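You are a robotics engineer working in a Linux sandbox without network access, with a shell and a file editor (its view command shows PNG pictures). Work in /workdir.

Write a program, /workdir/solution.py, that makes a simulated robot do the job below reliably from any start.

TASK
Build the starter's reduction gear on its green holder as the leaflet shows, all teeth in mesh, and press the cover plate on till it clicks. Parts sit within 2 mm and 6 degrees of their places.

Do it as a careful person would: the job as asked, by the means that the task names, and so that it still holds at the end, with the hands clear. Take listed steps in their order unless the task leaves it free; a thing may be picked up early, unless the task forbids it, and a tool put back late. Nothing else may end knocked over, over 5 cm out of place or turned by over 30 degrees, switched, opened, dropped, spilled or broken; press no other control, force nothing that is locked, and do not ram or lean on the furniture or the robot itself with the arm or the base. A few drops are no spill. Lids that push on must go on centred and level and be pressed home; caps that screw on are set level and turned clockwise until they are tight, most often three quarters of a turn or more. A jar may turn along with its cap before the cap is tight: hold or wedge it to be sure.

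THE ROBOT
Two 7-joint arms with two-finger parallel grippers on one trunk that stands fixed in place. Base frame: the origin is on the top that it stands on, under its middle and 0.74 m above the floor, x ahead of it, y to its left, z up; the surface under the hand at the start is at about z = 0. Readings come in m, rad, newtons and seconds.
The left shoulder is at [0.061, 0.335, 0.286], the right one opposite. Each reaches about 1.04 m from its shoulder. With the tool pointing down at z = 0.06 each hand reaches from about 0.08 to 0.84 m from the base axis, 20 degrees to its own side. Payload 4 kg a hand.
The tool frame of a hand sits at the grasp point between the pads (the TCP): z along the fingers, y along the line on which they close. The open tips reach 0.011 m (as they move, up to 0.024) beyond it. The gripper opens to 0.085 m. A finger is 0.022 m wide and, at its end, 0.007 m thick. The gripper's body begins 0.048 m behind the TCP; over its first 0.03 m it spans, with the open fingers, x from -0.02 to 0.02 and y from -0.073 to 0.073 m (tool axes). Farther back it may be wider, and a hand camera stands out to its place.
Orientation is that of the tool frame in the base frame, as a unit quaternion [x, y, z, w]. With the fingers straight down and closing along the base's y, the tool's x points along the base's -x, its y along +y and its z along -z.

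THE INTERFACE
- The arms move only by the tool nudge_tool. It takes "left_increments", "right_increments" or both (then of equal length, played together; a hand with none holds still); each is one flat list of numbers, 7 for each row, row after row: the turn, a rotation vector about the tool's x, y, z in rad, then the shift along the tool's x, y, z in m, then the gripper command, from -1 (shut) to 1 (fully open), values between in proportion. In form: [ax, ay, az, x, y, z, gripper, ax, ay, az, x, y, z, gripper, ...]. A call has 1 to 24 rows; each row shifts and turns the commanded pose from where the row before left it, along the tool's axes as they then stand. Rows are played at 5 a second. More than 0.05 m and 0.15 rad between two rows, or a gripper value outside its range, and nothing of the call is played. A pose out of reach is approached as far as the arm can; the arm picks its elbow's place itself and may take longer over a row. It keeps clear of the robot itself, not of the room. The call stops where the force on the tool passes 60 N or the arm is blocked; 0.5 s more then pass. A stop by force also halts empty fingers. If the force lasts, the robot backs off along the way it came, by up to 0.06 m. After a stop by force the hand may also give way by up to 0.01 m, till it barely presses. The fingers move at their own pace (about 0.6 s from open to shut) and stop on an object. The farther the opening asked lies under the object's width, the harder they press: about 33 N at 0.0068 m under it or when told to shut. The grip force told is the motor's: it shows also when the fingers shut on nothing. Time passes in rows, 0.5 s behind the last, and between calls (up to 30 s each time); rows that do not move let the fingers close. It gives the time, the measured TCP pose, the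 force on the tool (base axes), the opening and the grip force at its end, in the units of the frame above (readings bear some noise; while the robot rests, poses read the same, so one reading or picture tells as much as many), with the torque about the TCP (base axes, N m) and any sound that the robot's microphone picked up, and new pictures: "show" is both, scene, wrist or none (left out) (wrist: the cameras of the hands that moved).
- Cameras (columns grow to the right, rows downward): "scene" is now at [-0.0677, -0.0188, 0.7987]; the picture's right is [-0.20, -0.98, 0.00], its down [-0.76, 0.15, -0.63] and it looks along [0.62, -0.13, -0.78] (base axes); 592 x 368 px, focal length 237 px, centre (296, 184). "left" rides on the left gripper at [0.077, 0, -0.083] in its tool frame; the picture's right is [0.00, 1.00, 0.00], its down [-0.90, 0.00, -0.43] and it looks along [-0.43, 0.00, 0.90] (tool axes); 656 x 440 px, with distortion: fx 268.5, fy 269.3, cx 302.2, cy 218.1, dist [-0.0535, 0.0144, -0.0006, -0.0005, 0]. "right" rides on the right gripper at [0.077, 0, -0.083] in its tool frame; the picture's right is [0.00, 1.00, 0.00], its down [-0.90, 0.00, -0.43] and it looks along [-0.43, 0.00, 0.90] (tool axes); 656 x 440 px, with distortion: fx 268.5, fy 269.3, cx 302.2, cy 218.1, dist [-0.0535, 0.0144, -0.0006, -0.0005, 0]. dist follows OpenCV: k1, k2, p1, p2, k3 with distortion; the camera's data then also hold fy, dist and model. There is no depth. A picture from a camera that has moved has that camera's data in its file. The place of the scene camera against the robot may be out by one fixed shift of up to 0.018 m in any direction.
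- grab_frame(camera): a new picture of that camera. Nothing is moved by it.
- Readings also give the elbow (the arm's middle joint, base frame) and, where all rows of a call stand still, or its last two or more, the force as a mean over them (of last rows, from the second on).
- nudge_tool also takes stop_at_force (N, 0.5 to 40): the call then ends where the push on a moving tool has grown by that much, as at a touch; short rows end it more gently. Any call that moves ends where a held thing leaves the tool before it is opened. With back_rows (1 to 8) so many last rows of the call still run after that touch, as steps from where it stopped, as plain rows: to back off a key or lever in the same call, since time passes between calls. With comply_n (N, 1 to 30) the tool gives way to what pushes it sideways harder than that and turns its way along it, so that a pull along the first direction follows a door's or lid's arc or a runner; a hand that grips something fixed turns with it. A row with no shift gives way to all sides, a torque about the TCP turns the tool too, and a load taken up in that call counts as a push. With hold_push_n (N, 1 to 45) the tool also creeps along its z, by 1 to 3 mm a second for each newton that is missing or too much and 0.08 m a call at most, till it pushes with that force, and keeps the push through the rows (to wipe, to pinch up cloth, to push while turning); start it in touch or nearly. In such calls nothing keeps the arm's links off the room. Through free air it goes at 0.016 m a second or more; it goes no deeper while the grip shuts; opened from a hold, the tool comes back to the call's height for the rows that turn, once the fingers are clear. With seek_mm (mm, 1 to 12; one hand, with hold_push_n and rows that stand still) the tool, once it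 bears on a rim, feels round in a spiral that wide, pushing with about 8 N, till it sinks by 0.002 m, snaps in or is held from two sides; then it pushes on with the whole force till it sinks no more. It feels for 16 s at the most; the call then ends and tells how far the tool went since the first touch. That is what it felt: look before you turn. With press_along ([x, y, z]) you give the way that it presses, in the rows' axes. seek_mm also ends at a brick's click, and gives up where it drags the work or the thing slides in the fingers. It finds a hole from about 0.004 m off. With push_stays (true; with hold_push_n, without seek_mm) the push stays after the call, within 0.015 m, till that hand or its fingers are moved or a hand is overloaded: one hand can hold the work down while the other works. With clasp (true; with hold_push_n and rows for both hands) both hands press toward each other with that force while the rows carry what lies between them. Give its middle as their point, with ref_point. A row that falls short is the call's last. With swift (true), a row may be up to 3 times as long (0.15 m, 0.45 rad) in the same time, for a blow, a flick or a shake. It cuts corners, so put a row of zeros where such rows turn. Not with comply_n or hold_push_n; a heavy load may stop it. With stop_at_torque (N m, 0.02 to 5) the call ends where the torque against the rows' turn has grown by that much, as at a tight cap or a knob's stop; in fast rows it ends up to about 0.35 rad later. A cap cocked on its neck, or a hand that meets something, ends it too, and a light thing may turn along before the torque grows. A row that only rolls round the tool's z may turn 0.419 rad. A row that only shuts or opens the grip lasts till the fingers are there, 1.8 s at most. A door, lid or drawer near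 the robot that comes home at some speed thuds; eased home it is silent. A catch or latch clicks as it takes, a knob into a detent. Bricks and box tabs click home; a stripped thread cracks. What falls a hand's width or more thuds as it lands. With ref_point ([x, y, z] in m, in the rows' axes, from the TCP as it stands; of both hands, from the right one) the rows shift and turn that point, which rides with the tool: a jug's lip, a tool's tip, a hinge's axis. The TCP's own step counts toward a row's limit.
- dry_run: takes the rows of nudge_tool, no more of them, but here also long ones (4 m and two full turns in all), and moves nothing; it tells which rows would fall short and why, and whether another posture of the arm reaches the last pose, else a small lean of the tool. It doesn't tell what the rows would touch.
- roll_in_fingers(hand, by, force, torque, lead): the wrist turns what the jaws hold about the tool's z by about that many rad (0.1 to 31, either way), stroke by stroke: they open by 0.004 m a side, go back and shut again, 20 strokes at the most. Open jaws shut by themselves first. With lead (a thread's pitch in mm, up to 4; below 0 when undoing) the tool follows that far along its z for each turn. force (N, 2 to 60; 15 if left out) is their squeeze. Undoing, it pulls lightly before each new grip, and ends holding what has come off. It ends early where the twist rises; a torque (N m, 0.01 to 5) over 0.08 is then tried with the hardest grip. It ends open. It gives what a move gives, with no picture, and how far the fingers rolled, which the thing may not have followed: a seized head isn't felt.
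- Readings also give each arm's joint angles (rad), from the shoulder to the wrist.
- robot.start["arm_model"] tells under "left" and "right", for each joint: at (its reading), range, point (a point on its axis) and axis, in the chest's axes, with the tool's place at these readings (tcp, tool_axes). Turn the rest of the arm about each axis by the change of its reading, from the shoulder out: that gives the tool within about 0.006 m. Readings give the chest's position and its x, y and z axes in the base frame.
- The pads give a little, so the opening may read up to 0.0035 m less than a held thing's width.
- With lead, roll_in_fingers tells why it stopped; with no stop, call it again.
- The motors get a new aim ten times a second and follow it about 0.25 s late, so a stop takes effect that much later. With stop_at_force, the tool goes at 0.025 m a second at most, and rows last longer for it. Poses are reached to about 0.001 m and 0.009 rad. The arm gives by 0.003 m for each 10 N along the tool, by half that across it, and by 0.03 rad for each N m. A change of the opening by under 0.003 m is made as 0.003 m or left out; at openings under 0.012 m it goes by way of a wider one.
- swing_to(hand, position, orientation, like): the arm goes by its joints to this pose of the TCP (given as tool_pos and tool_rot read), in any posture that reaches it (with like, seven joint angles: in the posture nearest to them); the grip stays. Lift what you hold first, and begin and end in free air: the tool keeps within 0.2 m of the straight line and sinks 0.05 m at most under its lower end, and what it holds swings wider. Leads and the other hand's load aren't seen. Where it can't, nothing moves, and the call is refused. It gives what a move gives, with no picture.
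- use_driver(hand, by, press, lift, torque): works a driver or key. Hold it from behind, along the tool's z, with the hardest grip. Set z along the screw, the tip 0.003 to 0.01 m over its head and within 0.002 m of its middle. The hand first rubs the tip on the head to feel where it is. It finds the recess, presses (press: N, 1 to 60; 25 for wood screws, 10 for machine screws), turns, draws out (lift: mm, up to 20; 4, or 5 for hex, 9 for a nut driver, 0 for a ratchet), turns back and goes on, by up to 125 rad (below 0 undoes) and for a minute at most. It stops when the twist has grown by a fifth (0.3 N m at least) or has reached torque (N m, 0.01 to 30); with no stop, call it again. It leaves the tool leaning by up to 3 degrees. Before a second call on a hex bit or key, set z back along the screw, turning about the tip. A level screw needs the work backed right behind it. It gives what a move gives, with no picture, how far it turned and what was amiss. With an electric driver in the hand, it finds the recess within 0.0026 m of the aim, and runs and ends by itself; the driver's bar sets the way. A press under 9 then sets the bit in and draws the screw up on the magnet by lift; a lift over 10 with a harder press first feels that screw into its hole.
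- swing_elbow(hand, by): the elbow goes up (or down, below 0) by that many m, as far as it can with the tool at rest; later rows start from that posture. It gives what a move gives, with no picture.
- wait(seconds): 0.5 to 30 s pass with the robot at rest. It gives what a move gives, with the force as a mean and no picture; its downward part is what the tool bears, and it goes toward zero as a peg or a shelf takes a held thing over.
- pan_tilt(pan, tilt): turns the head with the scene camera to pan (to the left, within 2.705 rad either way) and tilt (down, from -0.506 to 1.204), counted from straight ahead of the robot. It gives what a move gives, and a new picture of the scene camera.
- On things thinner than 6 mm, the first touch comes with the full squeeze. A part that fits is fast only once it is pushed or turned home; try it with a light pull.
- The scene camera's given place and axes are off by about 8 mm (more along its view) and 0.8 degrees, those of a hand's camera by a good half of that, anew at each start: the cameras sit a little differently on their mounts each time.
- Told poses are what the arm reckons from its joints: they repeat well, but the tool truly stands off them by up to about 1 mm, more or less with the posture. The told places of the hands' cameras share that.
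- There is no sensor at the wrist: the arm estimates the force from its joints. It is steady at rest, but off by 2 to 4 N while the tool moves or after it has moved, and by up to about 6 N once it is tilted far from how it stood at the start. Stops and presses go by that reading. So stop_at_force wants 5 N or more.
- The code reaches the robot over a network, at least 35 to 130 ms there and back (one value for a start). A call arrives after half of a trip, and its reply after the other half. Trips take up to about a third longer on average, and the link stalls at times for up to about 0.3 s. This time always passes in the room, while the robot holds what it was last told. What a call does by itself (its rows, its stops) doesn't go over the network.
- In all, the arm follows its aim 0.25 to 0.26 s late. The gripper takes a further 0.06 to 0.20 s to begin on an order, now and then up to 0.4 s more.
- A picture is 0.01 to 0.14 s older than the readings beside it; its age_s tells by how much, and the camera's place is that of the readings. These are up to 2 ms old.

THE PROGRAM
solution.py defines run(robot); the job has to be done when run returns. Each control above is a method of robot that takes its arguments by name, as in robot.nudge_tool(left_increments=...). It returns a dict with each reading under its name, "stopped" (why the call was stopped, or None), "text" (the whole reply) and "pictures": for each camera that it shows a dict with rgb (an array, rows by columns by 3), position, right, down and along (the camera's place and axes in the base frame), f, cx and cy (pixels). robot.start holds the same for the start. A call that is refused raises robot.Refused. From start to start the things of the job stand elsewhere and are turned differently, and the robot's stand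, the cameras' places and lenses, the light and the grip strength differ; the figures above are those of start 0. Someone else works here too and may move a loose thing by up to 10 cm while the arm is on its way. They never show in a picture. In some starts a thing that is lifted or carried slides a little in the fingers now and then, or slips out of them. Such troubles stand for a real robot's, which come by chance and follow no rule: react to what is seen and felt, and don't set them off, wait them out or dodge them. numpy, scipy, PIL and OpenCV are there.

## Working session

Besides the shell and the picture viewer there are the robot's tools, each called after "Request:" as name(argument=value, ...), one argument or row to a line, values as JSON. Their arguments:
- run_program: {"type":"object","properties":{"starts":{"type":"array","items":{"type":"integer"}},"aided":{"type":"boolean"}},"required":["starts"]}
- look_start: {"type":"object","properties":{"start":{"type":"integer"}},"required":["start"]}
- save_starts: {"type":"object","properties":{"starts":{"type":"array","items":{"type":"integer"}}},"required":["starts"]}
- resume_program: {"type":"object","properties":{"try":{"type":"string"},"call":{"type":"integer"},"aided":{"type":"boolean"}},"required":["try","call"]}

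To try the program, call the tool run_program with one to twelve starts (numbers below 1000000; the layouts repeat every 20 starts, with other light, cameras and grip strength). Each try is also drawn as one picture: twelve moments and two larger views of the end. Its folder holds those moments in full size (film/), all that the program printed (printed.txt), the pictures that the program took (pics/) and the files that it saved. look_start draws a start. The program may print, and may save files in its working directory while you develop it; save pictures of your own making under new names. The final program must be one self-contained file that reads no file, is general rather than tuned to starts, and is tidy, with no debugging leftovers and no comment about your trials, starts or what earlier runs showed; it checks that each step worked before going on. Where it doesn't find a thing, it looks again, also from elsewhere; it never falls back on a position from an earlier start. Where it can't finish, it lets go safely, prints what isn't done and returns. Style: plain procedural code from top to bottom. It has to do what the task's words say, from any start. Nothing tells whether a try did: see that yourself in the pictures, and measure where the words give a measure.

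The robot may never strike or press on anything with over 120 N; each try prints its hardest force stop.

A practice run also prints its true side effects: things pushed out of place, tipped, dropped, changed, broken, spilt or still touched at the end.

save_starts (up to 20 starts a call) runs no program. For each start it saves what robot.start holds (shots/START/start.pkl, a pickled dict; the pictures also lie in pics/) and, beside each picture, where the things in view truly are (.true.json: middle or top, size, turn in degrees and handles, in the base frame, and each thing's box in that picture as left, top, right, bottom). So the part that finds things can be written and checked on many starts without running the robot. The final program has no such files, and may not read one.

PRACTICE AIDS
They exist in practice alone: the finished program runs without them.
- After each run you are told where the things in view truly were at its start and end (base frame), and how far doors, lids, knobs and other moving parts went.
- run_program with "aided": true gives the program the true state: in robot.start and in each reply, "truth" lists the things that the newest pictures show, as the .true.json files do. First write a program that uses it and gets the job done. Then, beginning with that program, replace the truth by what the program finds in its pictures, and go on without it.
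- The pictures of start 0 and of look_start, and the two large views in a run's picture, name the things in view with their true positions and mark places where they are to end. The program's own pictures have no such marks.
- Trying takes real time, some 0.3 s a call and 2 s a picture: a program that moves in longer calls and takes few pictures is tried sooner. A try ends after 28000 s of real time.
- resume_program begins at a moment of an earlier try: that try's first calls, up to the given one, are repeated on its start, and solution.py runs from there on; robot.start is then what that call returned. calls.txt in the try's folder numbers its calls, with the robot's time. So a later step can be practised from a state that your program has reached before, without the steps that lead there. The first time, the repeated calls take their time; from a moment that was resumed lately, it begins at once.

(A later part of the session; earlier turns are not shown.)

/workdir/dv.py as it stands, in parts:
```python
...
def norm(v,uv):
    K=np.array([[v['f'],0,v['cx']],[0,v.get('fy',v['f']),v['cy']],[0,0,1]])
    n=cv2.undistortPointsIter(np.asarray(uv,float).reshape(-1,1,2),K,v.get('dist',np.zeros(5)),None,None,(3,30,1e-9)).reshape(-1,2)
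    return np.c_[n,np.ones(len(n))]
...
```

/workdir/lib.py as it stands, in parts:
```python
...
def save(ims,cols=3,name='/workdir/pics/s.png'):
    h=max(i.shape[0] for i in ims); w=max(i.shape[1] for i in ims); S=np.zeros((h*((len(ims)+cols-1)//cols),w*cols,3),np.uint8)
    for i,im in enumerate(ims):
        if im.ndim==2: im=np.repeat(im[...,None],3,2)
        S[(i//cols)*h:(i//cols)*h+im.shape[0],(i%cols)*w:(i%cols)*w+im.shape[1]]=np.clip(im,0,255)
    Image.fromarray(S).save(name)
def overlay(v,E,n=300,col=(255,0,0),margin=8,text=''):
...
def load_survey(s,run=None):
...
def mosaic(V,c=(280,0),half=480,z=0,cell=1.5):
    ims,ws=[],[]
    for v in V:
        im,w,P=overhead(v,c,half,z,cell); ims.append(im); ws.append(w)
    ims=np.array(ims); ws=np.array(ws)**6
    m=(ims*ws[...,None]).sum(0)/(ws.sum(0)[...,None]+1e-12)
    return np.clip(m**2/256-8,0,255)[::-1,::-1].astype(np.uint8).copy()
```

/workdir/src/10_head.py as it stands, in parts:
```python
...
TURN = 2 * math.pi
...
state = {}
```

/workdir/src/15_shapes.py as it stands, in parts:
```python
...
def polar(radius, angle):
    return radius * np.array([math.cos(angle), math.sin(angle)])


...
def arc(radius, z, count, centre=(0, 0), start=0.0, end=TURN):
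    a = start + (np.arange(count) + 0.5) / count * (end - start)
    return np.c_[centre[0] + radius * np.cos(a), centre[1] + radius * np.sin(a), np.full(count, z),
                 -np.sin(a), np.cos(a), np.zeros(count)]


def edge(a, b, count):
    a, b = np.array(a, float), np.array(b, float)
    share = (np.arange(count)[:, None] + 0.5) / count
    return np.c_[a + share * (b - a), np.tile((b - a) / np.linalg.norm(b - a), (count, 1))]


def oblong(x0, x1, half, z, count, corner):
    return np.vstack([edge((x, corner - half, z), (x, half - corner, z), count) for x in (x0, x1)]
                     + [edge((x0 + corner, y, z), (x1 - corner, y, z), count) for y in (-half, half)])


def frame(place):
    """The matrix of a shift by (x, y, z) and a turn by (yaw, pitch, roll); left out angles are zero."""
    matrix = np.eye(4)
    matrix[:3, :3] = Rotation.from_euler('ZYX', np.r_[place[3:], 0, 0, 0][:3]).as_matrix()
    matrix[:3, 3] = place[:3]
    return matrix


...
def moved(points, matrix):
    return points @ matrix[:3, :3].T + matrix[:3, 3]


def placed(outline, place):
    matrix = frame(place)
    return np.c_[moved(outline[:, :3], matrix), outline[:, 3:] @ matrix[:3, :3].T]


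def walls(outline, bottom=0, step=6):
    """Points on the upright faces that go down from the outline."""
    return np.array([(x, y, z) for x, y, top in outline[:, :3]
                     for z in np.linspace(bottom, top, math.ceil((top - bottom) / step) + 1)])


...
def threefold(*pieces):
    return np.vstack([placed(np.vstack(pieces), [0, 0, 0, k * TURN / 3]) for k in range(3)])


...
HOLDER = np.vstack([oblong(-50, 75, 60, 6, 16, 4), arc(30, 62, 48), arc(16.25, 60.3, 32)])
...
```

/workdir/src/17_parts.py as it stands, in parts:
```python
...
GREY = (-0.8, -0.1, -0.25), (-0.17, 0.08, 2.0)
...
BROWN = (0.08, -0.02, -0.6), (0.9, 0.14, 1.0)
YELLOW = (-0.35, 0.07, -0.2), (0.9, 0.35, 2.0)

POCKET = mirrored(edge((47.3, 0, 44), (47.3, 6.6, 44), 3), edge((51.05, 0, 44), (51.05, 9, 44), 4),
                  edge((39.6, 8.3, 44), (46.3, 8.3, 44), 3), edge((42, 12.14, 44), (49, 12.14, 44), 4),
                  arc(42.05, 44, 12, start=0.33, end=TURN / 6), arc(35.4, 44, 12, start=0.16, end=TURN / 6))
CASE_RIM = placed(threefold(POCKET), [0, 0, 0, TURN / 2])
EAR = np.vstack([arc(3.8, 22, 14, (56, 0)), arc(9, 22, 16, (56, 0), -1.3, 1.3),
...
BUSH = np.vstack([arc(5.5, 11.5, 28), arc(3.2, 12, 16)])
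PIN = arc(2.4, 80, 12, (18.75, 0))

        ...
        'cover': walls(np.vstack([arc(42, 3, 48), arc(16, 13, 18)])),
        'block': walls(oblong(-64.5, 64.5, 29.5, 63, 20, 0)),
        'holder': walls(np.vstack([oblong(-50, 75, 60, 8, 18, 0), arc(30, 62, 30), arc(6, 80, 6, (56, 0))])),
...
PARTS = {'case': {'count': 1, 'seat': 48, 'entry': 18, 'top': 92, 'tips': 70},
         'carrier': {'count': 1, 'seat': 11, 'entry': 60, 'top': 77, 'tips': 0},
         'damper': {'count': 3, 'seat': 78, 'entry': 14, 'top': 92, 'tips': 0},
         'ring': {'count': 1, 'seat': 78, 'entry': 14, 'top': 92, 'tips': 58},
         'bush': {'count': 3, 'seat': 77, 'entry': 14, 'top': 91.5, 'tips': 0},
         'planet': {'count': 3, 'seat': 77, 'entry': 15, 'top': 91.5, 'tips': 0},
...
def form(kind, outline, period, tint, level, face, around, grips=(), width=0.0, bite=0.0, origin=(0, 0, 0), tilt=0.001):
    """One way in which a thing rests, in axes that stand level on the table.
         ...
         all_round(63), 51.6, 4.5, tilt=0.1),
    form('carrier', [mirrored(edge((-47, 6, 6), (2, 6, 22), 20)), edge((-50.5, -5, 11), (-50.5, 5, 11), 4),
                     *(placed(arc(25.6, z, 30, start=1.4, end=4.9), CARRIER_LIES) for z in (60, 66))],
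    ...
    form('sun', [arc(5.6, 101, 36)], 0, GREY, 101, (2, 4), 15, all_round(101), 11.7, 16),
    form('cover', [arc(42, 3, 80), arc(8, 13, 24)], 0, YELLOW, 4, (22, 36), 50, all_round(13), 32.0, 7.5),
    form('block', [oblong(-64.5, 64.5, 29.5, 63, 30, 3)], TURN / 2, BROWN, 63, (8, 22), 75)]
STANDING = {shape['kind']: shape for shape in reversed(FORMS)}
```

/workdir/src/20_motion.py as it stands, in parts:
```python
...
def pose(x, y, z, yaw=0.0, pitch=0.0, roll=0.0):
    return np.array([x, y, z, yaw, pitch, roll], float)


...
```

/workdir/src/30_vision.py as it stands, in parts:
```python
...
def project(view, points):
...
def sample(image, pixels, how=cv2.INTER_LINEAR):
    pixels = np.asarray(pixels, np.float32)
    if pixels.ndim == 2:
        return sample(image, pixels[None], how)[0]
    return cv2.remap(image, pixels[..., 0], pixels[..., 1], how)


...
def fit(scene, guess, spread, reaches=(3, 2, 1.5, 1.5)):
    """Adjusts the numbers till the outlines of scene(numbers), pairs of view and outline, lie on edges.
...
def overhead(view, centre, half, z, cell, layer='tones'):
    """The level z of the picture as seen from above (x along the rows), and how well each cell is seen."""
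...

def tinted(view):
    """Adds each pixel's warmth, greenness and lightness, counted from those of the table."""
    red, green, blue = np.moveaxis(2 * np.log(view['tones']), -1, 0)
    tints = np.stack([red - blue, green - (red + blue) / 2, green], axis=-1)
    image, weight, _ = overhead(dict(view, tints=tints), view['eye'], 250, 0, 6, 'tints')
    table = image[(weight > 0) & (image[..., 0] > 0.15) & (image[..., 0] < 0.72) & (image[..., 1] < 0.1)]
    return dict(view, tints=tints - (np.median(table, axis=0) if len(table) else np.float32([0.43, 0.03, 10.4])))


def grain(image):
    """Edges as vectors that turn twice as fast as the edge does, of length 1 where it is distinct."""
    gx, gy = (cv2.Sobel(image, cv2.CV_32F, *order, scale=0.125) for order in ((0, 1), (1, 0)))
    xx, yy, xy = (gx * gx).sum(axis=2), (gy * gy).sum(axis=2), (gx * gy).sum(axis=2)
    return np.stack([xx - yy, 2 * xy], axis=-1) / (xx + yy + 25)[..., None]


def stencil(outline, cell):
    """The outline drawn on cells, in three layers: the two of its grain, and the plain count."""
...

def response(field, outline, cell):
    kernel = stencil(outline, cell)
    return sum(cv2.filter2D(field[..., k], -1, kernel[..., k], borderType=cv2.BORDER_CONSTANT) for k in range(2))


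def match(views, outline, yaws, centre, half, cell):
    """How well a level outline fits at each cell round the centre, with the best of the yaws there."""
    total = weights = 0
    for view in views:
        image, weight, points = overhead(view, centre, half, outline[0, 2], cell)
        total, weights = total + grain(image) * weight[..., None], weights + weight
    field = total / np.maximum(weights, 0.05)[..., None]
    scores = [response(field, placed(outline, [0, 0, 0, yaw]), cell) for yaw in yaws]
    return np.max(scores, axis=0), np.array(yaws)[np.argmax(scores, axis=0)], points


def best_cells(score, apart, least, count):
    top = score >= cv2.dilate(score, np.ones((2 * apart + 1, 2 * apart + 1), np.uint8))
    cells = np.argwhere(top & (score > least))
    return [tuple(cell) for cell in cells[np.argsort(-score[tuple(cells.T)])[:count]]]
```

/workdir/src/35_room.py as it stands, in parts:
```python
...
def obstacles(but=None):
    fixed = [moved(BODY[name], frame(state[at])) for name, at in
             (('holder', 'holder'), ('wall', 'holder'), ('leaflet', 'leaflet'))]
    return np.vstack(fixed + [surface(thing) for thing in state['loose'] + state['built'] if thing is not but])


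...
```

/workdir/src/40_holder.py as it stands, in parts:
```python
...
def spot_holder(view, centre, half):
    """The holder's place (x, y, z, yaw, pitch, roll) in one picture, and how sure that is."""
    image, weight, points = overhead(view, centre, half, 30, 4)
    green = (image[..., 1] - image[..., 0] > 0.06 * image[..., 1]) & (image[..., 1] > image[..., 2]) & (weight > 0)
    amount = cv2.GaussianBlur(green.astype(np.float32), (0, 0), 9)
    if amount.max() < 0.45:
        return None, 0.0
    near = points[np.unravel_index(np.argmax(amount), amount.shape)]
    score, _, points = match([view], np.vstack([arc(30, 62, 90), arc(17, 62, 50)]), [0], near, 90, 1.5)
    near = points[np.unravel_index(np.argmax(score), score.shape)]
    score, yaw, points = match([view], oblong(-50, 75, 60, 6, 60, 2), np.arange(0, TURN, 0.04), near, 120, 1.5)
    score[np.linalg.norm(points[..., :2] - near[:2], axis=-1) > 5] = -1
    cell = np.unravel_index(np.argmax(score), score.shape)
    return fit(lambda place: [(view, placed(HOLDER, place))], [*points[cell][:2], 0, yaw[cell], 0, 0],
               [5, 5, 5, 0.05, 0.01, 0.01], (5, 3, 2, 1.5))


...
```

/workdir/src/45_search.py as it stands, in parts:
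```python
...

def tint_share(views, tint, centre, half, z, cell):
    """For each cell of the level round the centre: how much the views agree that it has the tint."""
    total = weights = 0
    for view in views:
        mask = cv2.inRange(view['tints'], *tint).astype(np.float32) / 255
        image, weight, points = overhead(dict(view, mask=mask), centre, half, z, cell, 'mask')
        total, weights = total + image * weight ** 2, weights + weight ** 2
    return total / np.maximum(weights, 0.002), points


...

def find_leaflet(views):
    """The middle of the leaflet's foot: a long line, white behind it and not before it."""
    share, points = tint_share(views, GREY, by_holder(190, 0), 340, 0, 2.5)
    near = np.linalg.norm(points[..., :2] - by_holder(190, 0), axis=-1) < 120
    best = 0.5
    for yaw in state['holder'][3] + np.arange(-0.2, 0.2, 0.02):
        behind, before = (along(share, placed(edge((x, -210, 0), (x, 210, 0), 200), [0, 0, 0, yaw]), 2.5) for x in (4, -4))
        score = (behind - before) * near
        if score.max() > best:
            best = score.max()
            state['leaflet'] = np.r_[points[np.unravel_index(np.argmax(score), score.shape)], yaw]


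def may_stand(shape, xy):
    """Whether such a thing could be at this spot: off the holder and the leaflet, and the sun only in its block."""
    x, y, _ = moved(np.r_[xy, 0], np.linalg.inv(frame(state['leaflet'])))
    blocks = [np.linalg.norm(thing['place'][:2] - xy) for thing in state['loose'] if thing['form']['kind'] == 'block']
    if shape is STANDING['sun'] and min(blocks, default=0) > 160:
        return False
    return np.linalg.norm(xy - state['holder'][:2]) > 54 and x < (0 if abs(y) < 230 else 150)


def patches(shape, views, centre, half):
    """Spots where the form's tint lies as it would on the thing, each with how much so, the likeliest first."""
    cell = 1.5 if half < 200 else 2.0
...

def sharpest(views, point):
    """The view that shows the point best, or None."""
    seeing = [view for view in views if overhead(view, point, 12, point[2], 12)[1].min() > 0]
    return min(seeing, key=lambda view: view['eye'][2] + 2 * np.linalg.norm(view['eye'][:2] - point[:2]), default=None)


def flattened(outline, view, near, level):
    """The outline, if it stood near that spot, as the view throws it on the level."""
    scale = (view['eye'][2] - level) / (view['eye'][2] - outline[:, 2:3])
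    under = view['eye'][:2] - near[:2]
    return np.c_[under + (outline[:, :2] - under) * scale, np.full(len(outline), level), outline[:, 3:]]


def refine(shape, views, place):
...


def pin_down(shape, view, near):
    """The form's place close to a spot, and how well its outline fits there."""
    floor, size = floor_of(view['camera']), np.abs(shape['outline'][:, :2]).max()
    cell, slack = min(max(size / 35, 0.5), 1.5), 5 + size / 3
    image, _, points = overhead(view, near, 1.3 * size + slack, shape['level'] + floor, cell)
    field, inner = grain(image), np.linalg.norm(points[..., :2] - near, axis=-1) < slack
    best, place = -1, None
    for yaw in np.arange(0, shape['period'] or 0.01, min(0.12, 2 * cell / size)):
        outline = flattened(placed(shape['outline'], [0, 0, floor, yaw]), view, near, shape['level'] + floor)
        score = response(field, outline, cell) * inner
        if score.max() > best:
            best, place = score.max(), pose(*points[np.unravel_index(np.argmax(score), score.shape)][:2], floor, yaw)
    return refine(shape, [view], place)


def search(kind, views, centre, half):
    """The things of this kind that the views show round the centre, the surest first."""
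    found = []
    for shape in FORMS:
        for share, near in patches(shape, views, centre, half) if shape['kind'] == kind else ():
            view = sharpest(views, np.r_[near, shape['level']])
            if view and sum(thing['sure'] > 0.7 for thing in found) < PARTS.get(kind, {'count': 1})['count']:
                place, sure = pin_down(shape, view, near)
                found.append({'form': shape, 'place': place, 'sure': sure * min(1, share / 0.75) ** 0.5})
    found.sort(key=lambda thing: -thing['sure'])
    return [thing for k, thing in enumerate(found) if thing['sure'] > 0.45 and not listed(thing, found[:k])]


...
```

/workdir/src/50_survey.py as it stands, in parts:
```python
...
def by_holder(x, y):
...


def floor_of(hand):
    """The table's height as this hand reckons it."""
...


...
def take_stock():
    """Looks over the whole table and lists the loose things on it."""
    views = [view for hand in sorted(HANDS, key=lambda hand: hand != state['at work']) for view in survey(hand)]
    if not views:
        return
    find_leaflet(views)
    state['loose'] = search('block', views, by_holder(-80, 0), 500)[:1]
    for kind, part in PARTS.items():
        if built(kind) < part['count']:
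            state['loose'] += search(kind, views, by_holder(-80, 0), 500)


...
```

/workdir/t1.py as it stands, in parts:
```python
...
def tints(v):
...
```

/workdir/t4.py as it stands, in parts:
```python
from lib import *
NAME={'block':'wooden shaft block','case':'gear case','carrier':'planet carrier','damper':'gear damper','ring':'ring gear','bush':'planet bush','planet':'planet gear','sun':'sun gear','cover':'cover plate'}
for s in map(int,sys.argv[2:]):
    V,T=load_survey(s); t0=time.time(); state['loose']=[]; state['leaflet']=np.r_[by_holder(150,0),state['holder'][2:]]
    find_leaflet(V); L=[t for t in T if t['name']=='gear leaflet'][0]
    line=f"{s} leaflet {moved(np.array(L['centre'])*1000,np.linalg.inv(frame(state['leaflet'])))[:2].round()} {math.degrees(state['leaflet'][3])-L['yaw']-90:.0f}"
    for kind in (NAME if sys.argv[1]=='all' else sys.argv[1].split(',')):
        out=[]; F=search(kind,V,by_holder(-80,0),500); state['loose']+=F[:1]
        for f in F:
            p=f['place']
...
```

```bash
cd /workdir && python - <<'E'
s=open('src/17_parts.py').read()
s=s.replace(""", 32.0, 7.5),
    form('block', [oblong(-64.5, 64.5, 29.5, 63, 30, 3)], TURN / 2, BROWN, 63, (8, 22), 75)]""",", 32.0, 7.5)]")
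s=s.replace("YELLOW = (","WOOD = (-0.14, -0.06, -1.2), (0.4, 0.09, 0.7)\nYELLOW = (")
open('src/17_parts.py','w').write(s)
s=open('src/35_room.py').read()
s=s.replace("""(('holder', 'holder'), ('wall', 'holder'), ('leaflet', 'leaflet'))]""","""(('holder', 'holder'), ('wall', 'holder'), ('leaflet', 'leaflet'), ('block', 'block')) if at in state]""")
open('src/35_room.py','w').write(s)
s=open('src/45_search.py').read()
a=s.index('def tint_share'); b=s.index('def sharpest')
s=s[:a]+'''def tint_shares(views, tints, centre, half, z, cell):
    """For each cell of the level round the centre: how much the views agree that it has each of the tints."""
    total = weights = 0
    for view in views:
        masks = np.dstack([cv2.inRange(view['tints'], *tint) for tint in tints]).astype(np.float32) / 255
        image, weight, points = overhead(dict(view, masks=masks), centre, half, z, cell, 'masks')
        total, weights = total + np.moveaxis(np.atleast_3d(image), 2, 0) * weight ** 2, weights + weight ** 2
    return total / np.maximum(weights, 0.002), points


def along(share, outline, cell):
    return cv2.filter2D(share, -1, stencil(outline, cell)[..., 2], borderType=cv2.BORDER_CONSTANT)


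def find_border(name, views, tint, inside, outside, yaws):
    """Notes the place where the first outline lies on the tint and the second does not, if there is one."""
    (share,), points = tint_shares(views, [tint], by_holder(0, 0), 480, inside[0, 2], 2.5)
    before_leaflet = moved(points, np.linalg.inv(frame(state['holder'])))[..., 0] < 260
    best = 0.45
    for yaw in yaws:
        score = before_leaflet * np.subtract(*(along(share, placed(outline, [0, 0, 0, yaw]), 2.5)
                                               for outline in (inside, outside)))
        if score.max() > best:
            best, cell = score.max(), np.unravel_index(np.argmax(score), score.shape)
            state[name] = np.r_[points[cell][:2], 0, yaw]


def find_furniture(views):
    find_border('leaflet', views, GREY, *(edge((x, -210, 0), (x, 210, 0), 200) for x in (4, -4)),
                state['holder'][3] + np.arange(-0.2, 0.2, 0.02))
    find_border('block', views, BROWN, oblong(-60, 60, 25, 63, 50, 0), oblong(-72, 72, 37, 63, 50, 0),
                np.arange(0, TURN / 2, 0.06))


def may_stand(shape, xy):
    """Whether such a part could be at this spot: off the holder and the leaflet, and the sun only in its block."""
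    x, y, _ = moved(np.r_[xy, 0], np.linalg.inv(frame(state['leaflet'])))
    if shape is STANDING['sun'] and np.linalg.norm(state.get('block', xy)[:2] - xy) > 160:
        return False
    return np.linalg.norm(xy - state['holder'][:2]) > 54 and x < (0 if abs(y) < 230 else 150)


def patches(shape, views, centre, half):
    """Spots where the form's tint lies on wood as it would on the part, each with how much so, the likeliest first."""
    cell = 1.5 if half < 200 else 2.0
    (share, wood), points = tint_shares(views, [shape['tint'], WOOD], centre, half, shape['level'], cell)
    face, around = np.vstack([arc(radius, 0, 90) for radius in shape['face']]), arc(shape['around'], 0, 90)
    score = (along(share, face, cell) - along(share, around, cell)) * np.minimum(2 * along(wood, around, cell), 1)
    cells = best_cells(score, round(min(shape['around'], 30) / cell), 0.3, 80)
    return [(score[cell], points[cell][:2]) for cell in cells if may_stand(shape, points[cell][:2])][:12]


'''+s[b:]
s=s.replace("sum(thing['sure'] > 0.7 for thing in found) < PARTS.get(kind, {'count': 1})['count']","sum(thing['sure'] > 0.84 for thing in found) < PARTS[kind]['count']")
open('src/45_search.py','w').write(s)
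s=open('src/50_survey.py').read()
s=s.replace("""    find_leaflet(views)
    state['loose'] = search('block', views, by_holder(-80, 0), 500)[:1]
""","""    find_furniture(views)
    state['loose'] = []
""")
open('src/50_survey.py','w').write(s)
s=open('t4.py').read()
s=s.replace("'block':'wooden shaft block',","").replace("find_leaflet(V);","state.pop('block',0); find_furniture(V); B=[t for t in T if 'block' in t['name']][0];")
s=s.replace("    for kind in","    line+=f\" block {(state['block'][:2]-np.array(B['centre'][:2])*1000).round()} {(math.degrees(state['block'][3])-B['yaw']+90)%180-90:.0f}\" if 'block' in state else ' NOBLOCK'\n    for kind in")
open('t4.py','w').write(s)
E
(python t4.py all 0 8 18 9 14 > /tmp/a.txt 2>&1 & python t4.py all 15 17 12 2 > /tmp/b.txt 2>&1; wait); cat /tmp/a.txt /tmp/b.txt
cat > t5.py <<'E'
from lib import *
ims=[]
for s in (8,17):
    V,T=load_survey(s); state['leaflet']=np.r_[by_holder(190,0),state['holder'][2:]]
    f=search('carrier',V,by_holder(-80,0),500)[0]; c=f['place']
    V=[v for v in V if sample(v['clear'],project(v,c[None,:3]),0)[0]]
    V.sort(key=lambda v:np.linalg.norm(v['eye']-c[:3])+2*np.linalg.norm((v['eye']-c[:3])[:2]))
    for v in V[:2]: ims.append(overlay(v,placed(f['form']['outline'],c),300))
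save(ims,4)
E
python t5.py
```

```text
0 leaflet [95.  2.] -0 block [-1.  4.] 1 |case 86* |carrier 90* |damper 88* 74* 74* 69nal cap 64et gear 56[  92 -373] 54gulator 48et gear |ring 90* |bush 89* 88* 87* |planet 100* 97* 96* |sun 81* |cover 97* 15 s
8 leaflet [94. -2.] -0 block [-1. -0.] 1 |case 77* |carrier 60L* |damper 90* 78* 72* 63nal cap 55[ -90 -308] 53[112 306] 52et gear 52et gear 46et gear 46ar case |ring 88* |bush 90* 79* 72* |planet 99* 96* 86* |sun 86* |cover 95* 31 s
18 leaflet [95. 28.] -1 block [0. 3.] 2 |case 93* |carrier 81* 45L[583  72] |damper 79[706 597] 79* 79* 78* 69nal cap 65et gear 59et gear 56et gear 54gulator 52[ 35 286] 48[ 60 275] |ring 91* |bush 85* 85* 84* |planet 99* 99* 98* |sun 73* 52ng gear 51[558 247] 47ng gear |cover 97* 24 s
9 leaflet [97. -1.] 0 block [258. 201.] -83 |case 87* |carrier 83* |damper 83* 78* 77* 72al bush 66et gear 61nal cap 56gulator 55[ -42 -479] 47[ 26 282] 46et gear |ring 95* |bush 96* 85* 76* |planet 99* 98* 98* |sun  |cover 99* 24 s
14 leaflet [94. 10.] 0 block [-1.  4.] 3 |case 76* |carrier 83* |damper 79* 78* 76* 71et gear 67gulator 67nal cap 61et gear 57et gear 53[105 340] 48[ 114 -350] |ring 94* |bush 79* 73* 64* |planet 100* 99* 96* 69gulator |sun 77* 53[377 297] 49ng gear |cover 97* 27 s
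15 leaflet [95.  1.] 0 block [-4. -2.] 0 |case 87* |carrier 81* |damper 89* 78* 68* 68nal cap 63et gear 62et gear 62[ 115 -351] 61[  67 -379] 60et gear 56[ 109 -327] |ring 91* |bush 78* 67* 56nal nut 52* |planet 95* 95* 76gulator 59* 50[326 361] |sun 66* |cover 97* 23 s
17 leaflet [97. -1.] 0 block [-0. -0.] -1 |case 90* |carrier 63L* |damper 77* 76* 72* 67nal cap 62gulator 62[104 337] 61et gear 57[111 307] 56et gear 53[ 112 -356] 50[  84 -379] 46[ 119 -327] |ring 95* |bush 95* 75nal nut 67* 65* |planet 98* 90* 81gulator 62* 48carrier |sun 78[361 425] 77* |cover 96* 26 s
12 leaflet [95. 27.] 0 block [ 1. -2.] 0 |case 93* |carrier 88* |damper 94* 93* 81* 80ng gear 67[163 394] 66[414 425] 56et gear 54[109 301] 46et gear |ring 93* |bush 95* 93* 93* |planet 100* 92* 83* 71gulator 52[257 246] |sun 83* |cover 88* 17 s
2 leaflet [94.  1.] -1 block [-1. -0.] 2 |case 92* |carrier 78* |damper 81* 77* 75et gear 72* 68nal cap 56et gear 55[111 304] 51[171 165] 51et gear 50[256 212] |ring 94* |bush 88* 82* 75* |planet 99* 98* 97* |sun 77* |cover 86* 27 s
```

View /workdir/pics/s.png

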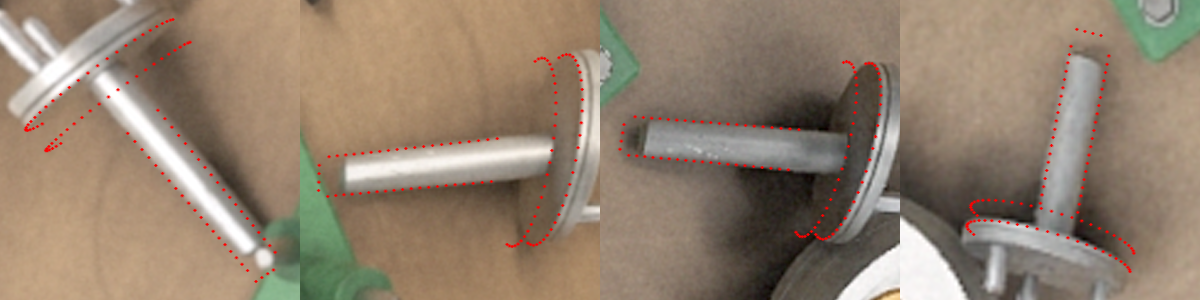

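```bash
cd /workdir && cat > t5.py <<'E'
from lib import *
ims=[]
for s in (9,14):
    V,T=load_survey(s)
    (sh,),P=tint_shares(V,[BROWN],(400,200),300,63,2.0)
    ims+= [sh[::-1,::-1]*255, mosaic(V,(400,200),300,63,2.0)]
save(ims,4)
for s in (8,17):
    V,T=load_survey(s); state['leaflet']=np.r_[by_holder(190,0),state['holder'][2:]]
    f=search('carrier',V,by_holder(-80,0),500)[0]; c=f['place']; print(c,patches(f['form'],V,c,60))
    v=sharpest(V,np.r_[c[:2],22])
    for d in (0,3,6,9):
        p=c+pose(*polar(d,c[3]),0); p,su=refine(f['form'],[v],p); print(d,p-c,round(su,2))
E
python t5.py
```

```text
[425.31  13.76  -0.79   5.83  -0.     0.  ] [(np.float32(0.96853054), array([407.31,  21.26])), (np.float32(0.79003537), array([479.31,  13.76]))]
0 [-0.36 -1.02  0.14  0.02 -0.    0.  ] 0.45
3 [ 0.83 -2.14  2.42  0.02 -0.    0.  ] 0.52
6 [ 6.04 -2.5  -0.16  0.03 -0.    0.  ] 0.61
9 [ 8.22 -3.22  0.03  0.04 -0.    0.  ] 0.57
[287.44 117.88  -3.06   2.37  -0.     0.  ] [(np.float32(0.8036598), array([285.94, 119.38])), (np.float32(0.7523859), array([288.94, 165.88])), (np.float32(0.36151224), array([231.94,  63.88]))]
0 [-0.03  0.05 -0.06  0.   -0.   -0.  ] 0.65
3 [-1.87  2.4  -0.03 -0.02 -0.    0.  ] 0.59
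6 [-4.8   5.02  0.04  0.   -0.    0.  ] 0.77
9 [-6.08  6.19  0.14  0.01  0.   -0.  ] 0.63
```

View /workdir/pics/s.png

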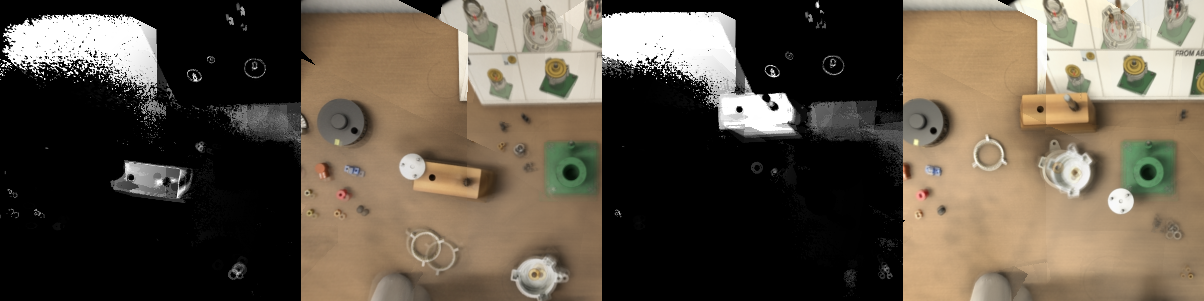

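```bash
cd /workdir && python - <<'E'
s=open('src/30_vision.py').read()
a=s.index('def tinted'); b=s.index('def grain')
s=s[:a]+'''def tinted(view):
    """Adds each pixel's warmth, greenness and lightness, counted from those of the table about it."""
    red, green, blue = np.moveaxis(2 * np.log(view['tones']), -1, 0)
    tints = np.stack([red - blue, green - (red + blue) / 2, green], axis=-1)
    image, weight, _ = overhead(dict(view, tints=tints), view['eye'], 250, 0, 6, 'tints')
    table = image[(weight > 0) & (image[..., 0] > 0.15) & (image[..., 0] < 0.72) & (image[..., 1] < 0.1)]
    tints -= np.median(table, axis=0) if len(table) else np.float32([0.43, 0.03, 10.4])
    coarse = tints[::4, ::4]
    bare = (np.abs(coarse) < [0.17, 0.04, 0.5]).all(axis=2).astype(np.float32)
    drift = cv2.GaussianBlur(coarse * bare[..., None], (0, 0), 12) / (cv2.GaussianBlur(bare, (0, 0), 12) + 0.03)[..., None]
    return dict(view, tints=tints - cv2.resize(drift, tints.shape[1::-1]))


'''+s[b:]
a=s.index('def match'); b=s.index('def best_cells')
s=s[:a]+'''def match(views, outlines, centre, half, cell):
    """How well the best of the outlines, all on one level, fits at each cell round the centre, and which that is."""
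    total = weights = 0
    for view in views:
        image, weight, points = overhead(view, centre, half, outlines[0][0, 2], cell)
        total, weights = total + grain(image) * weight[..., None], weights + weight
    field = total / np.maximum(weights, 0.05)[..., None]
    scores = [sum(cv2.filter2D(field[..., k], -1, kernel[..., k], borderType=cv2.BORDER_CONSTANT) for k in range(2))
              for kernel in (stencil(outline, cell) for outline in outlines)]
    return np.max(scores, axis=0), np.argmax(scores, axis=0), points


def peak(score):
    return np.unravel_index(np.argmax(score), score.shape)


'''+s[b:]
a=s.index('def response'); b=s.index('def match')
s=s[:a]+s[b:]
open('src/30_vision.py','w').write(s)

s=open('src/15_shapes.py').read()
s=s.replace('def walls(','''def turned(outline, yaw):
    return placed(outline, [0, 0, 0, yaw])


def walls(''').replace("placed(np.vstack(pieces), [0, 0, 0, k * TURN / 3])","turned(np.vstack(pieces), k * TURN / 3)")
open('src/15_shapes.py','w').write(s)
s=open('src/17_parts.py').read()
s=s.replace("placed(threefold(POCKET), [0, 0, 0, TURN / 2])","turned(threefold(POCKET), TURN / 2)")
s=s.replace("edge((-50.5, -5, 11), (-50.5, 5, 11), 4)","edge((-50.5, -4, 11), (-50.5, 4, 11), 8)")
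open('src/17_parts.py','w').write(s)

s=open('src/40_holder.py').read()
a=s.index("    near = points[np.unravel_index(np.argmax(amount)"); b=s.index("               [5, 5, 5, 0.05")
s=s[:a]+'''    score, _, points = match([view], [np.vstack([arc(30, 62, 90), arc(17, 62, 50)])], points[peak(amount)], 90, 1.5)
    near, yaws = points[peak(score)], np.arange(0, TURN, 0.04)
    score, best, points = match([view], [turned(oblong(-50, 75, 60, 6, 60, 2), yaw) for yaw in yaws], near, 120, 1.5)
    cell = peak(score * (np.linalg.norm(points[..., :2] - near[:2], axis=-1) < 5))
    return fit(lambda place: [(view, placed(HOLDER, place))], [*points[cell][:2], 0, yaws[best[cell]], 0, 0],
'''+s[b:]
open('src/40_holder.py','w').write(s)

s=open('src/45_search.py').read()
a=s.index('def find_border'); b=s.index('def may_stand')
s=s[:a]+'''def find_leaflet(views):
    """Notes the middle of the leaflet's foot: a long line with white behind it and none before it."""
    (share,), points = tint_shares(views, [GREY], by_holder(190, 0), 340, 0, 2.5)
    near = np.linalg.norm(points[..., :2] - by_holder(190, 0), axis=-1) < 120
    best = 0.5
    for yaw in state['holder'][3] + np.arange(-0.2, 0.2, 0.02):
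        behind, before = (along(share, turned(edge((x, -210, 0), (x, 210, 0), 200), yaw), 2.5) for x in (4, -4))
        score = (behind - before) * near
        if score.max() > best:
            best, state['leaflet'] = score.max(), np.r_[points[peak(score)], yaw]


def find_block(views):
    """Notes the place of the wooden block that holds the sun gear."""
    yaws, centre = np.arange(0, TURN / 2, 0.04), by_holder(-80, 0)
    score, best, points = match(views, [turned(BLOCK, yaw) for yaw in yaws], centre, 500, 2)
    (wood,), _ = tint_shares(views, [WOOD], centre, 500, 63, 2)
    score = score * (along(wood, arc(22, 0, 60), 2) > 0.5)
    print('BLOCK',[round(float(score[c]),2) for c in best_cells(score,30,0,3)],end=' ')
    if score.max() > 0.15:
        state['block'] = np.r_[points[peak(score)][:2], 0, yaws[best[peak(score)]]]


'''+s[b:]
a=s.index('def pin_down'); b=s.index('def search')
s=s[:a]+'''def pin_down(shape, view, near):
    """The form's place close to a spot, and how well its outline fits there."""
    floor, size = floor_of(view['camera']), np.abs(shape['outline'][:, :2]).max()
    cell, slack = min(max(size / 40, 0.5), 1.3), 4 + size / 2
    yaws = np.arange(0, shape['period'] or 0.01, min(0.12, 2 * cell / size))
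    outlines = [flattened(placed(shape['outline'], [0, 0, floor, yaw]), view, near, shape['level'] + floor) for yaw in yaws]
    score, best, points = match([view], outlines, near, 1.2 * size + slack, cell)
    score = score * (np.linalg.norm(points[..., :2] - near, axis=-1) < slack)
    return max((refine(shape, [view], pose(*points[cell][:2], floor, yaws[best[cell]]))
                for cell in best_cells(score, 1, 0.7 * score.max() - 0.01, 3)), key=lambda found: found[1])


'''+s[b:]
open('src/45_search.py','w').write(s)
s=open('src/17_parts.py').read()
s=s.replace("PIN = arc","BLOCK = np.vstack([oblong(-64.5, 64.5, 29.5, 63, 50, 3), arc(7, 63, 25, (40, 0)), arc(7, 63, 25, (-40, 0))])\nPIN = arc")
s=s.replace("walls(oblong(-64.5, 64.5, 29.5, 63, 20, 0))","walls(BLOCK[::2])")
open('src/17_parts.py','w').write(s)
s=open('src/50_survey.py').read()
s=s.replace("    find_furniture(views)\n","    find_leaflet(views)\n    find_block(views)\n")
open('src/50_survey.py','w').write(s)
s=open('t4.py').read()
s=s.replace("find_furniture(V);","find_leaflet(V); find_block(V);").replace("for f in F:","for f in F[:PARTS[kind]['count']+2]:")
open('t4.py','w').write(s)
E
(python t4.py carrier,bush,sun 0 8 18 9 14 > /tmp/a.txt 2>&1 & python t4.py carrier,bush,sun 15 17 12 2 > /tmp/b.txt 2>&1; wait); cat /tmp/a.txt /tmp/b.txt
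```

```text
BLOCK [0.76, 0.28, 0.28] 0 leaflet [95.  1.] -0 block [1. 0.] -0 |carrier 91* |bush 92* 89* 88* |sun 81* 11 s
BLOCK [0.71, 0.26, 0.25] 8 leaflet [94. -2.] -0 block [ 1. -0.] -0 |carrier 77L* |bush 91* 85* 84* |sun 85* 18 s
BLOCK [0.65, 0.32, 0.22] 18 leaflet [96. 28.] -1 block [ 0. -1.] 2 |carrier 81* 50L[550  98] |bush 89* 85* 85* |sun 73* 61ng gear 52[558 247] 18 s
BLOCK [0.59, 0.28, 0.25] 9 leaflet [97. -1.] 0 block [ 2. -1.] -0 |carrier 84* |bush 95* 85* 79* 51nal nut |sun 73* 8 s
BLOCK [0.65, 0.28, 0.25] 14 leaflet [94.  7.] 0 block [-0. -0.] -1 |carrier 81* |bush 88* 86* 82* 47nal nut |sun 79* 54[377 297] 50ng gear 19 s
BLOCK [0.61, 0.3, 0.24] 15 leaflet [95.  1.] 0 block [-1.  1.] 0 |carrier 78* 50Lar case |bush 87* 84* 56nal nut 52* |sun 68* 18 s
BLOCK [0.76, 0.27, 0.26] 17 leaflet [97. -2.] 0 block [1. 2.] 0 |carrier 62L* 46Lar case 46Lgulator |bush 95* 74nal nut 69* 65* |sun 81[365 426] 75* 49[310 248] 19 s
BLOCK [0.68, 0.34, 0.3] 12 leaflet [94. 14.] 0 block [-1.  2.] 0 |carrier 87* |bush 97* 96* 92* |sun 82* 9 s
BLOCK [0.68, 0.27, 0.23] 2 leaflet [94.  1.] -1 block [-0. -0.] 1 |carrier 78* 45Lar case |bush 92* 91* 84* |sun 76* 17 s
```

```bash
cd /workdir && sed -i "/print('BLOCK'/d; s/if score.max() > 0.15:/if score.max() > 0.42:/" src/45_search.py; grep -A7 "^INS" runs/017_start0/printed.txt | cut -c1-420; echo; grep -A30 "^INS" runs/018_start0/printed.txt | grep -v "^PUSH" | cut -c1-260 | head -22; grep -h -A5 "^INS.*True" runs/016_start0/printed.txt | cut -c1-420 | head -8
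```

```text
INS [  0.3  -0.7 -12.2  -1.1  -2.4   1.4] True
mv l [354.9 -39.8 119.9] [ 0.518 -0.006 -0.01 ] e [-1.5 -0.7 -1.7] F [5.3, -1.2, 6.9] T [-0.06, -0.14, -0.16] w 0.0115 24.4  
   TEXT ["left joints allow a turn about the tool's z of: [2.269, -5.76]", 'the left tool went since the first touch: [-0.0013, -0.0005, -0.0017]', 'stops so far: 1, the hardest at 64 N']
SEEK [ -1.2  -1.4 -13.9   9.1  -5.7  -9.8]
grip l [354.9 -39.6 119.9] [ 0.514 -0.006 -0.01 ] e [-1.5 -0.5 -1.7] F [0.1, 0.1, 0.8] T [-0.07, -0.05, -0.11] w 0.0205 0.1  
mv l [351.8 -38.2 164.4] [ 0.516 -0.003 -0.003] e [-4.6  0.9 -5.6] F [-2.2, 0.2, 1.4] T [0.05, -0.37, -0.15] w 0.0208 0.0  
look l [430.7 -16.4 143.4] [ 0.293 -0.001  0.004] e [ 0.1 -0.2 -0.6] F [0.0, 1.4, -0.3] T [-0.22, -0.03, -0.16] w 0.0205 0.1  
case [356.51 -38.96   0.94  47.75] rms 0.34 med 0.18 good 0.75

INS [-0.3 -0.1  1.4  0.8  0.5  1.9] 856]
chest axes: [[1.0, 0.0, 0.0], [0.0, 1.0, 0.0], [0.0, 0.0, 1.0]]
head pan, tilt: [-0.201, 0.888]
stops so far: 1, the hardest at 64 N
stopped in row 18 (right hand): the force on the tool changed by as much as was asked; the commanded pose now lies on the row's line, as far along as the tool got
mv r [356.7 -38.7 121.8] [-0.499  0.002  0.001] e [ 0.3  0.3 -0.2] F [-1.9, -1.6, 9.3] T [0.09, -0.33, 0.0] w 0.032 32.5  
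   TEXT ["right joints allow a turn about the tool's z of: [5.934, -2.269]", 'stops so far: 1, the hardest at 64 N']
mv r [356.8 -38.5 121.8] [-0.499  0.004 -0.001] e [0.1 0.2 0. ] F [-2.5, -1.3, 13.4] T [0.08, -0.28, 0.0] w 0.032 31.9  
   TEXT ["right joints allow a turn about the tool's z of: [5.934, -2.269]", 'stops so far: 1, the hardest at 64 N']
mv r [356.9 -38.8 120.3] [-0.499  0.003 -0.003] e [ 0.1 -0.3 -1.5] F [-3.7, -2.3, 18.1] T [0.04, -0.32, 0.0] w 0.032 33.1  
   TEXT ["right joints allow a turn about the tool's z of: [5.934, -2.269]", 'stops so far: 1, the hardest at 64 N']
mv r [356.7 -38.6 118.2] [-0.499  0.002 -0.   ] e [-0.2  0.2 -2.1] F [-4.3, -3.2, 24.3] T [-0.09, -0.1, 0.02] w 0.032 31.7  [('heard', 'snap')]
   TEXT ["right joints allow a turn about the tool's z of: [5.934, -2.269]", 'heard: snap', 'stops so far: 1, the hardest at 64 N']
mv r [356.7 -38.6 118.2] [-0.499  0.002 -0.   ] e [0. 0. 0.] F [-5.2, -4.1, 28.6] T [-0.12, -0.08, 0.02] w 0.032 32.3  
   TEXT ["right joints allow a turn about the tool's z of: [5.934, -2.269]", 'stops so far: 1, the hardest at 64 N']
mv r [356.7 -38.6 118.2] [-0.499  0.003 -0.003] e [0. 0. 0.] F [-6.5, -5.6, 35.2] T [-0.15, -0.03, 0.01] w 0.032 31.9  
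   TEXT ["right joints allow a turn about the tool's z of: [5.934, -2.269]", 'stops so far: 1, the hardest at 64 N']
mv r [356.7 -38.6 118.2] [-0.499  0.003 -0.003] e [0. 0. 0.] F [-7.3, -6.4, 39.5] T [-0.18, -0.01, 0.01] w 0.032 32.2  
   TEXT ["right joints allow a turn about the tool's z of: [5.934, -2.269]", 'stops so far: 1, the hardest at 64 N']
grip r [356.4 -39.  118.1] [-0.497  0.002 -0.   ] e [-0.3 -0.4 -0.1] F [0.1, -0.5, 0.4] T [0.05, -0.28, -0.04] w 0.0451 0.1  
mv r [356.9 -39.1 152.1] [-0.497  0.002 -0.   ] e [  0.2  -0.5 -17.9] F [1.9, 0.7, 1.7] T [0.04, 0.08, 0.08] w 0.0451 0.0  
look r [424.3 -76.  144. ] [-0.497  0.002 -0.   ] e [-0.3 -0.1 -0. ] F [1.2, 0.6, 1.0] T [0.16, -0.01, 0.04] w 0.0451 0.1  
INS [ 0.9 -0.2 -1.2  1.   2.   0.3] True
mv l [376.4 -48.1 116.2] [ 0.301 -0.003 -0.007] e [ 0.6 -1.2 -5.9] F [2.0, -0.4, -0.1] T [0.11, 0.16, -0.03] w 0.0109 20.1 stopped in row 2 (left hand): it sank and bears again, or is held from two sides; the commanded pose is now the measured one 
   TEXT ["left joints allow a turn about the tool's z of: [1.92, -5.934]", 'the left tool went since the first touch: [-0.0004, -0.0004, -0.005]', 'stops so far: 1, the hardest at 64 N', 'stopped in row 2 (left hand): it sank and bears again, or is held from two sides; the commanded pose is now the measured one']
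SEEK [ 1.5 -1.4 -7.1  1.  -3.1 -6.5]
grip l [376.4 -48.1 116.2] [ 0.301 -0.003 -0.007] e [0. 0. 0.] F [2.1, -0.8, -0.8] T [0.09, 0.16, -0.03] w 0.0166 0.1  
mv l [376.3 -48.3 170.3] [ 0.301 -0.003 -0.007] e [-0.1 -0.2  0.3] F [1.8, 0.6, 0.2] T [-0.03, 0.32, -0.09] w 0.0166 0.0  
```

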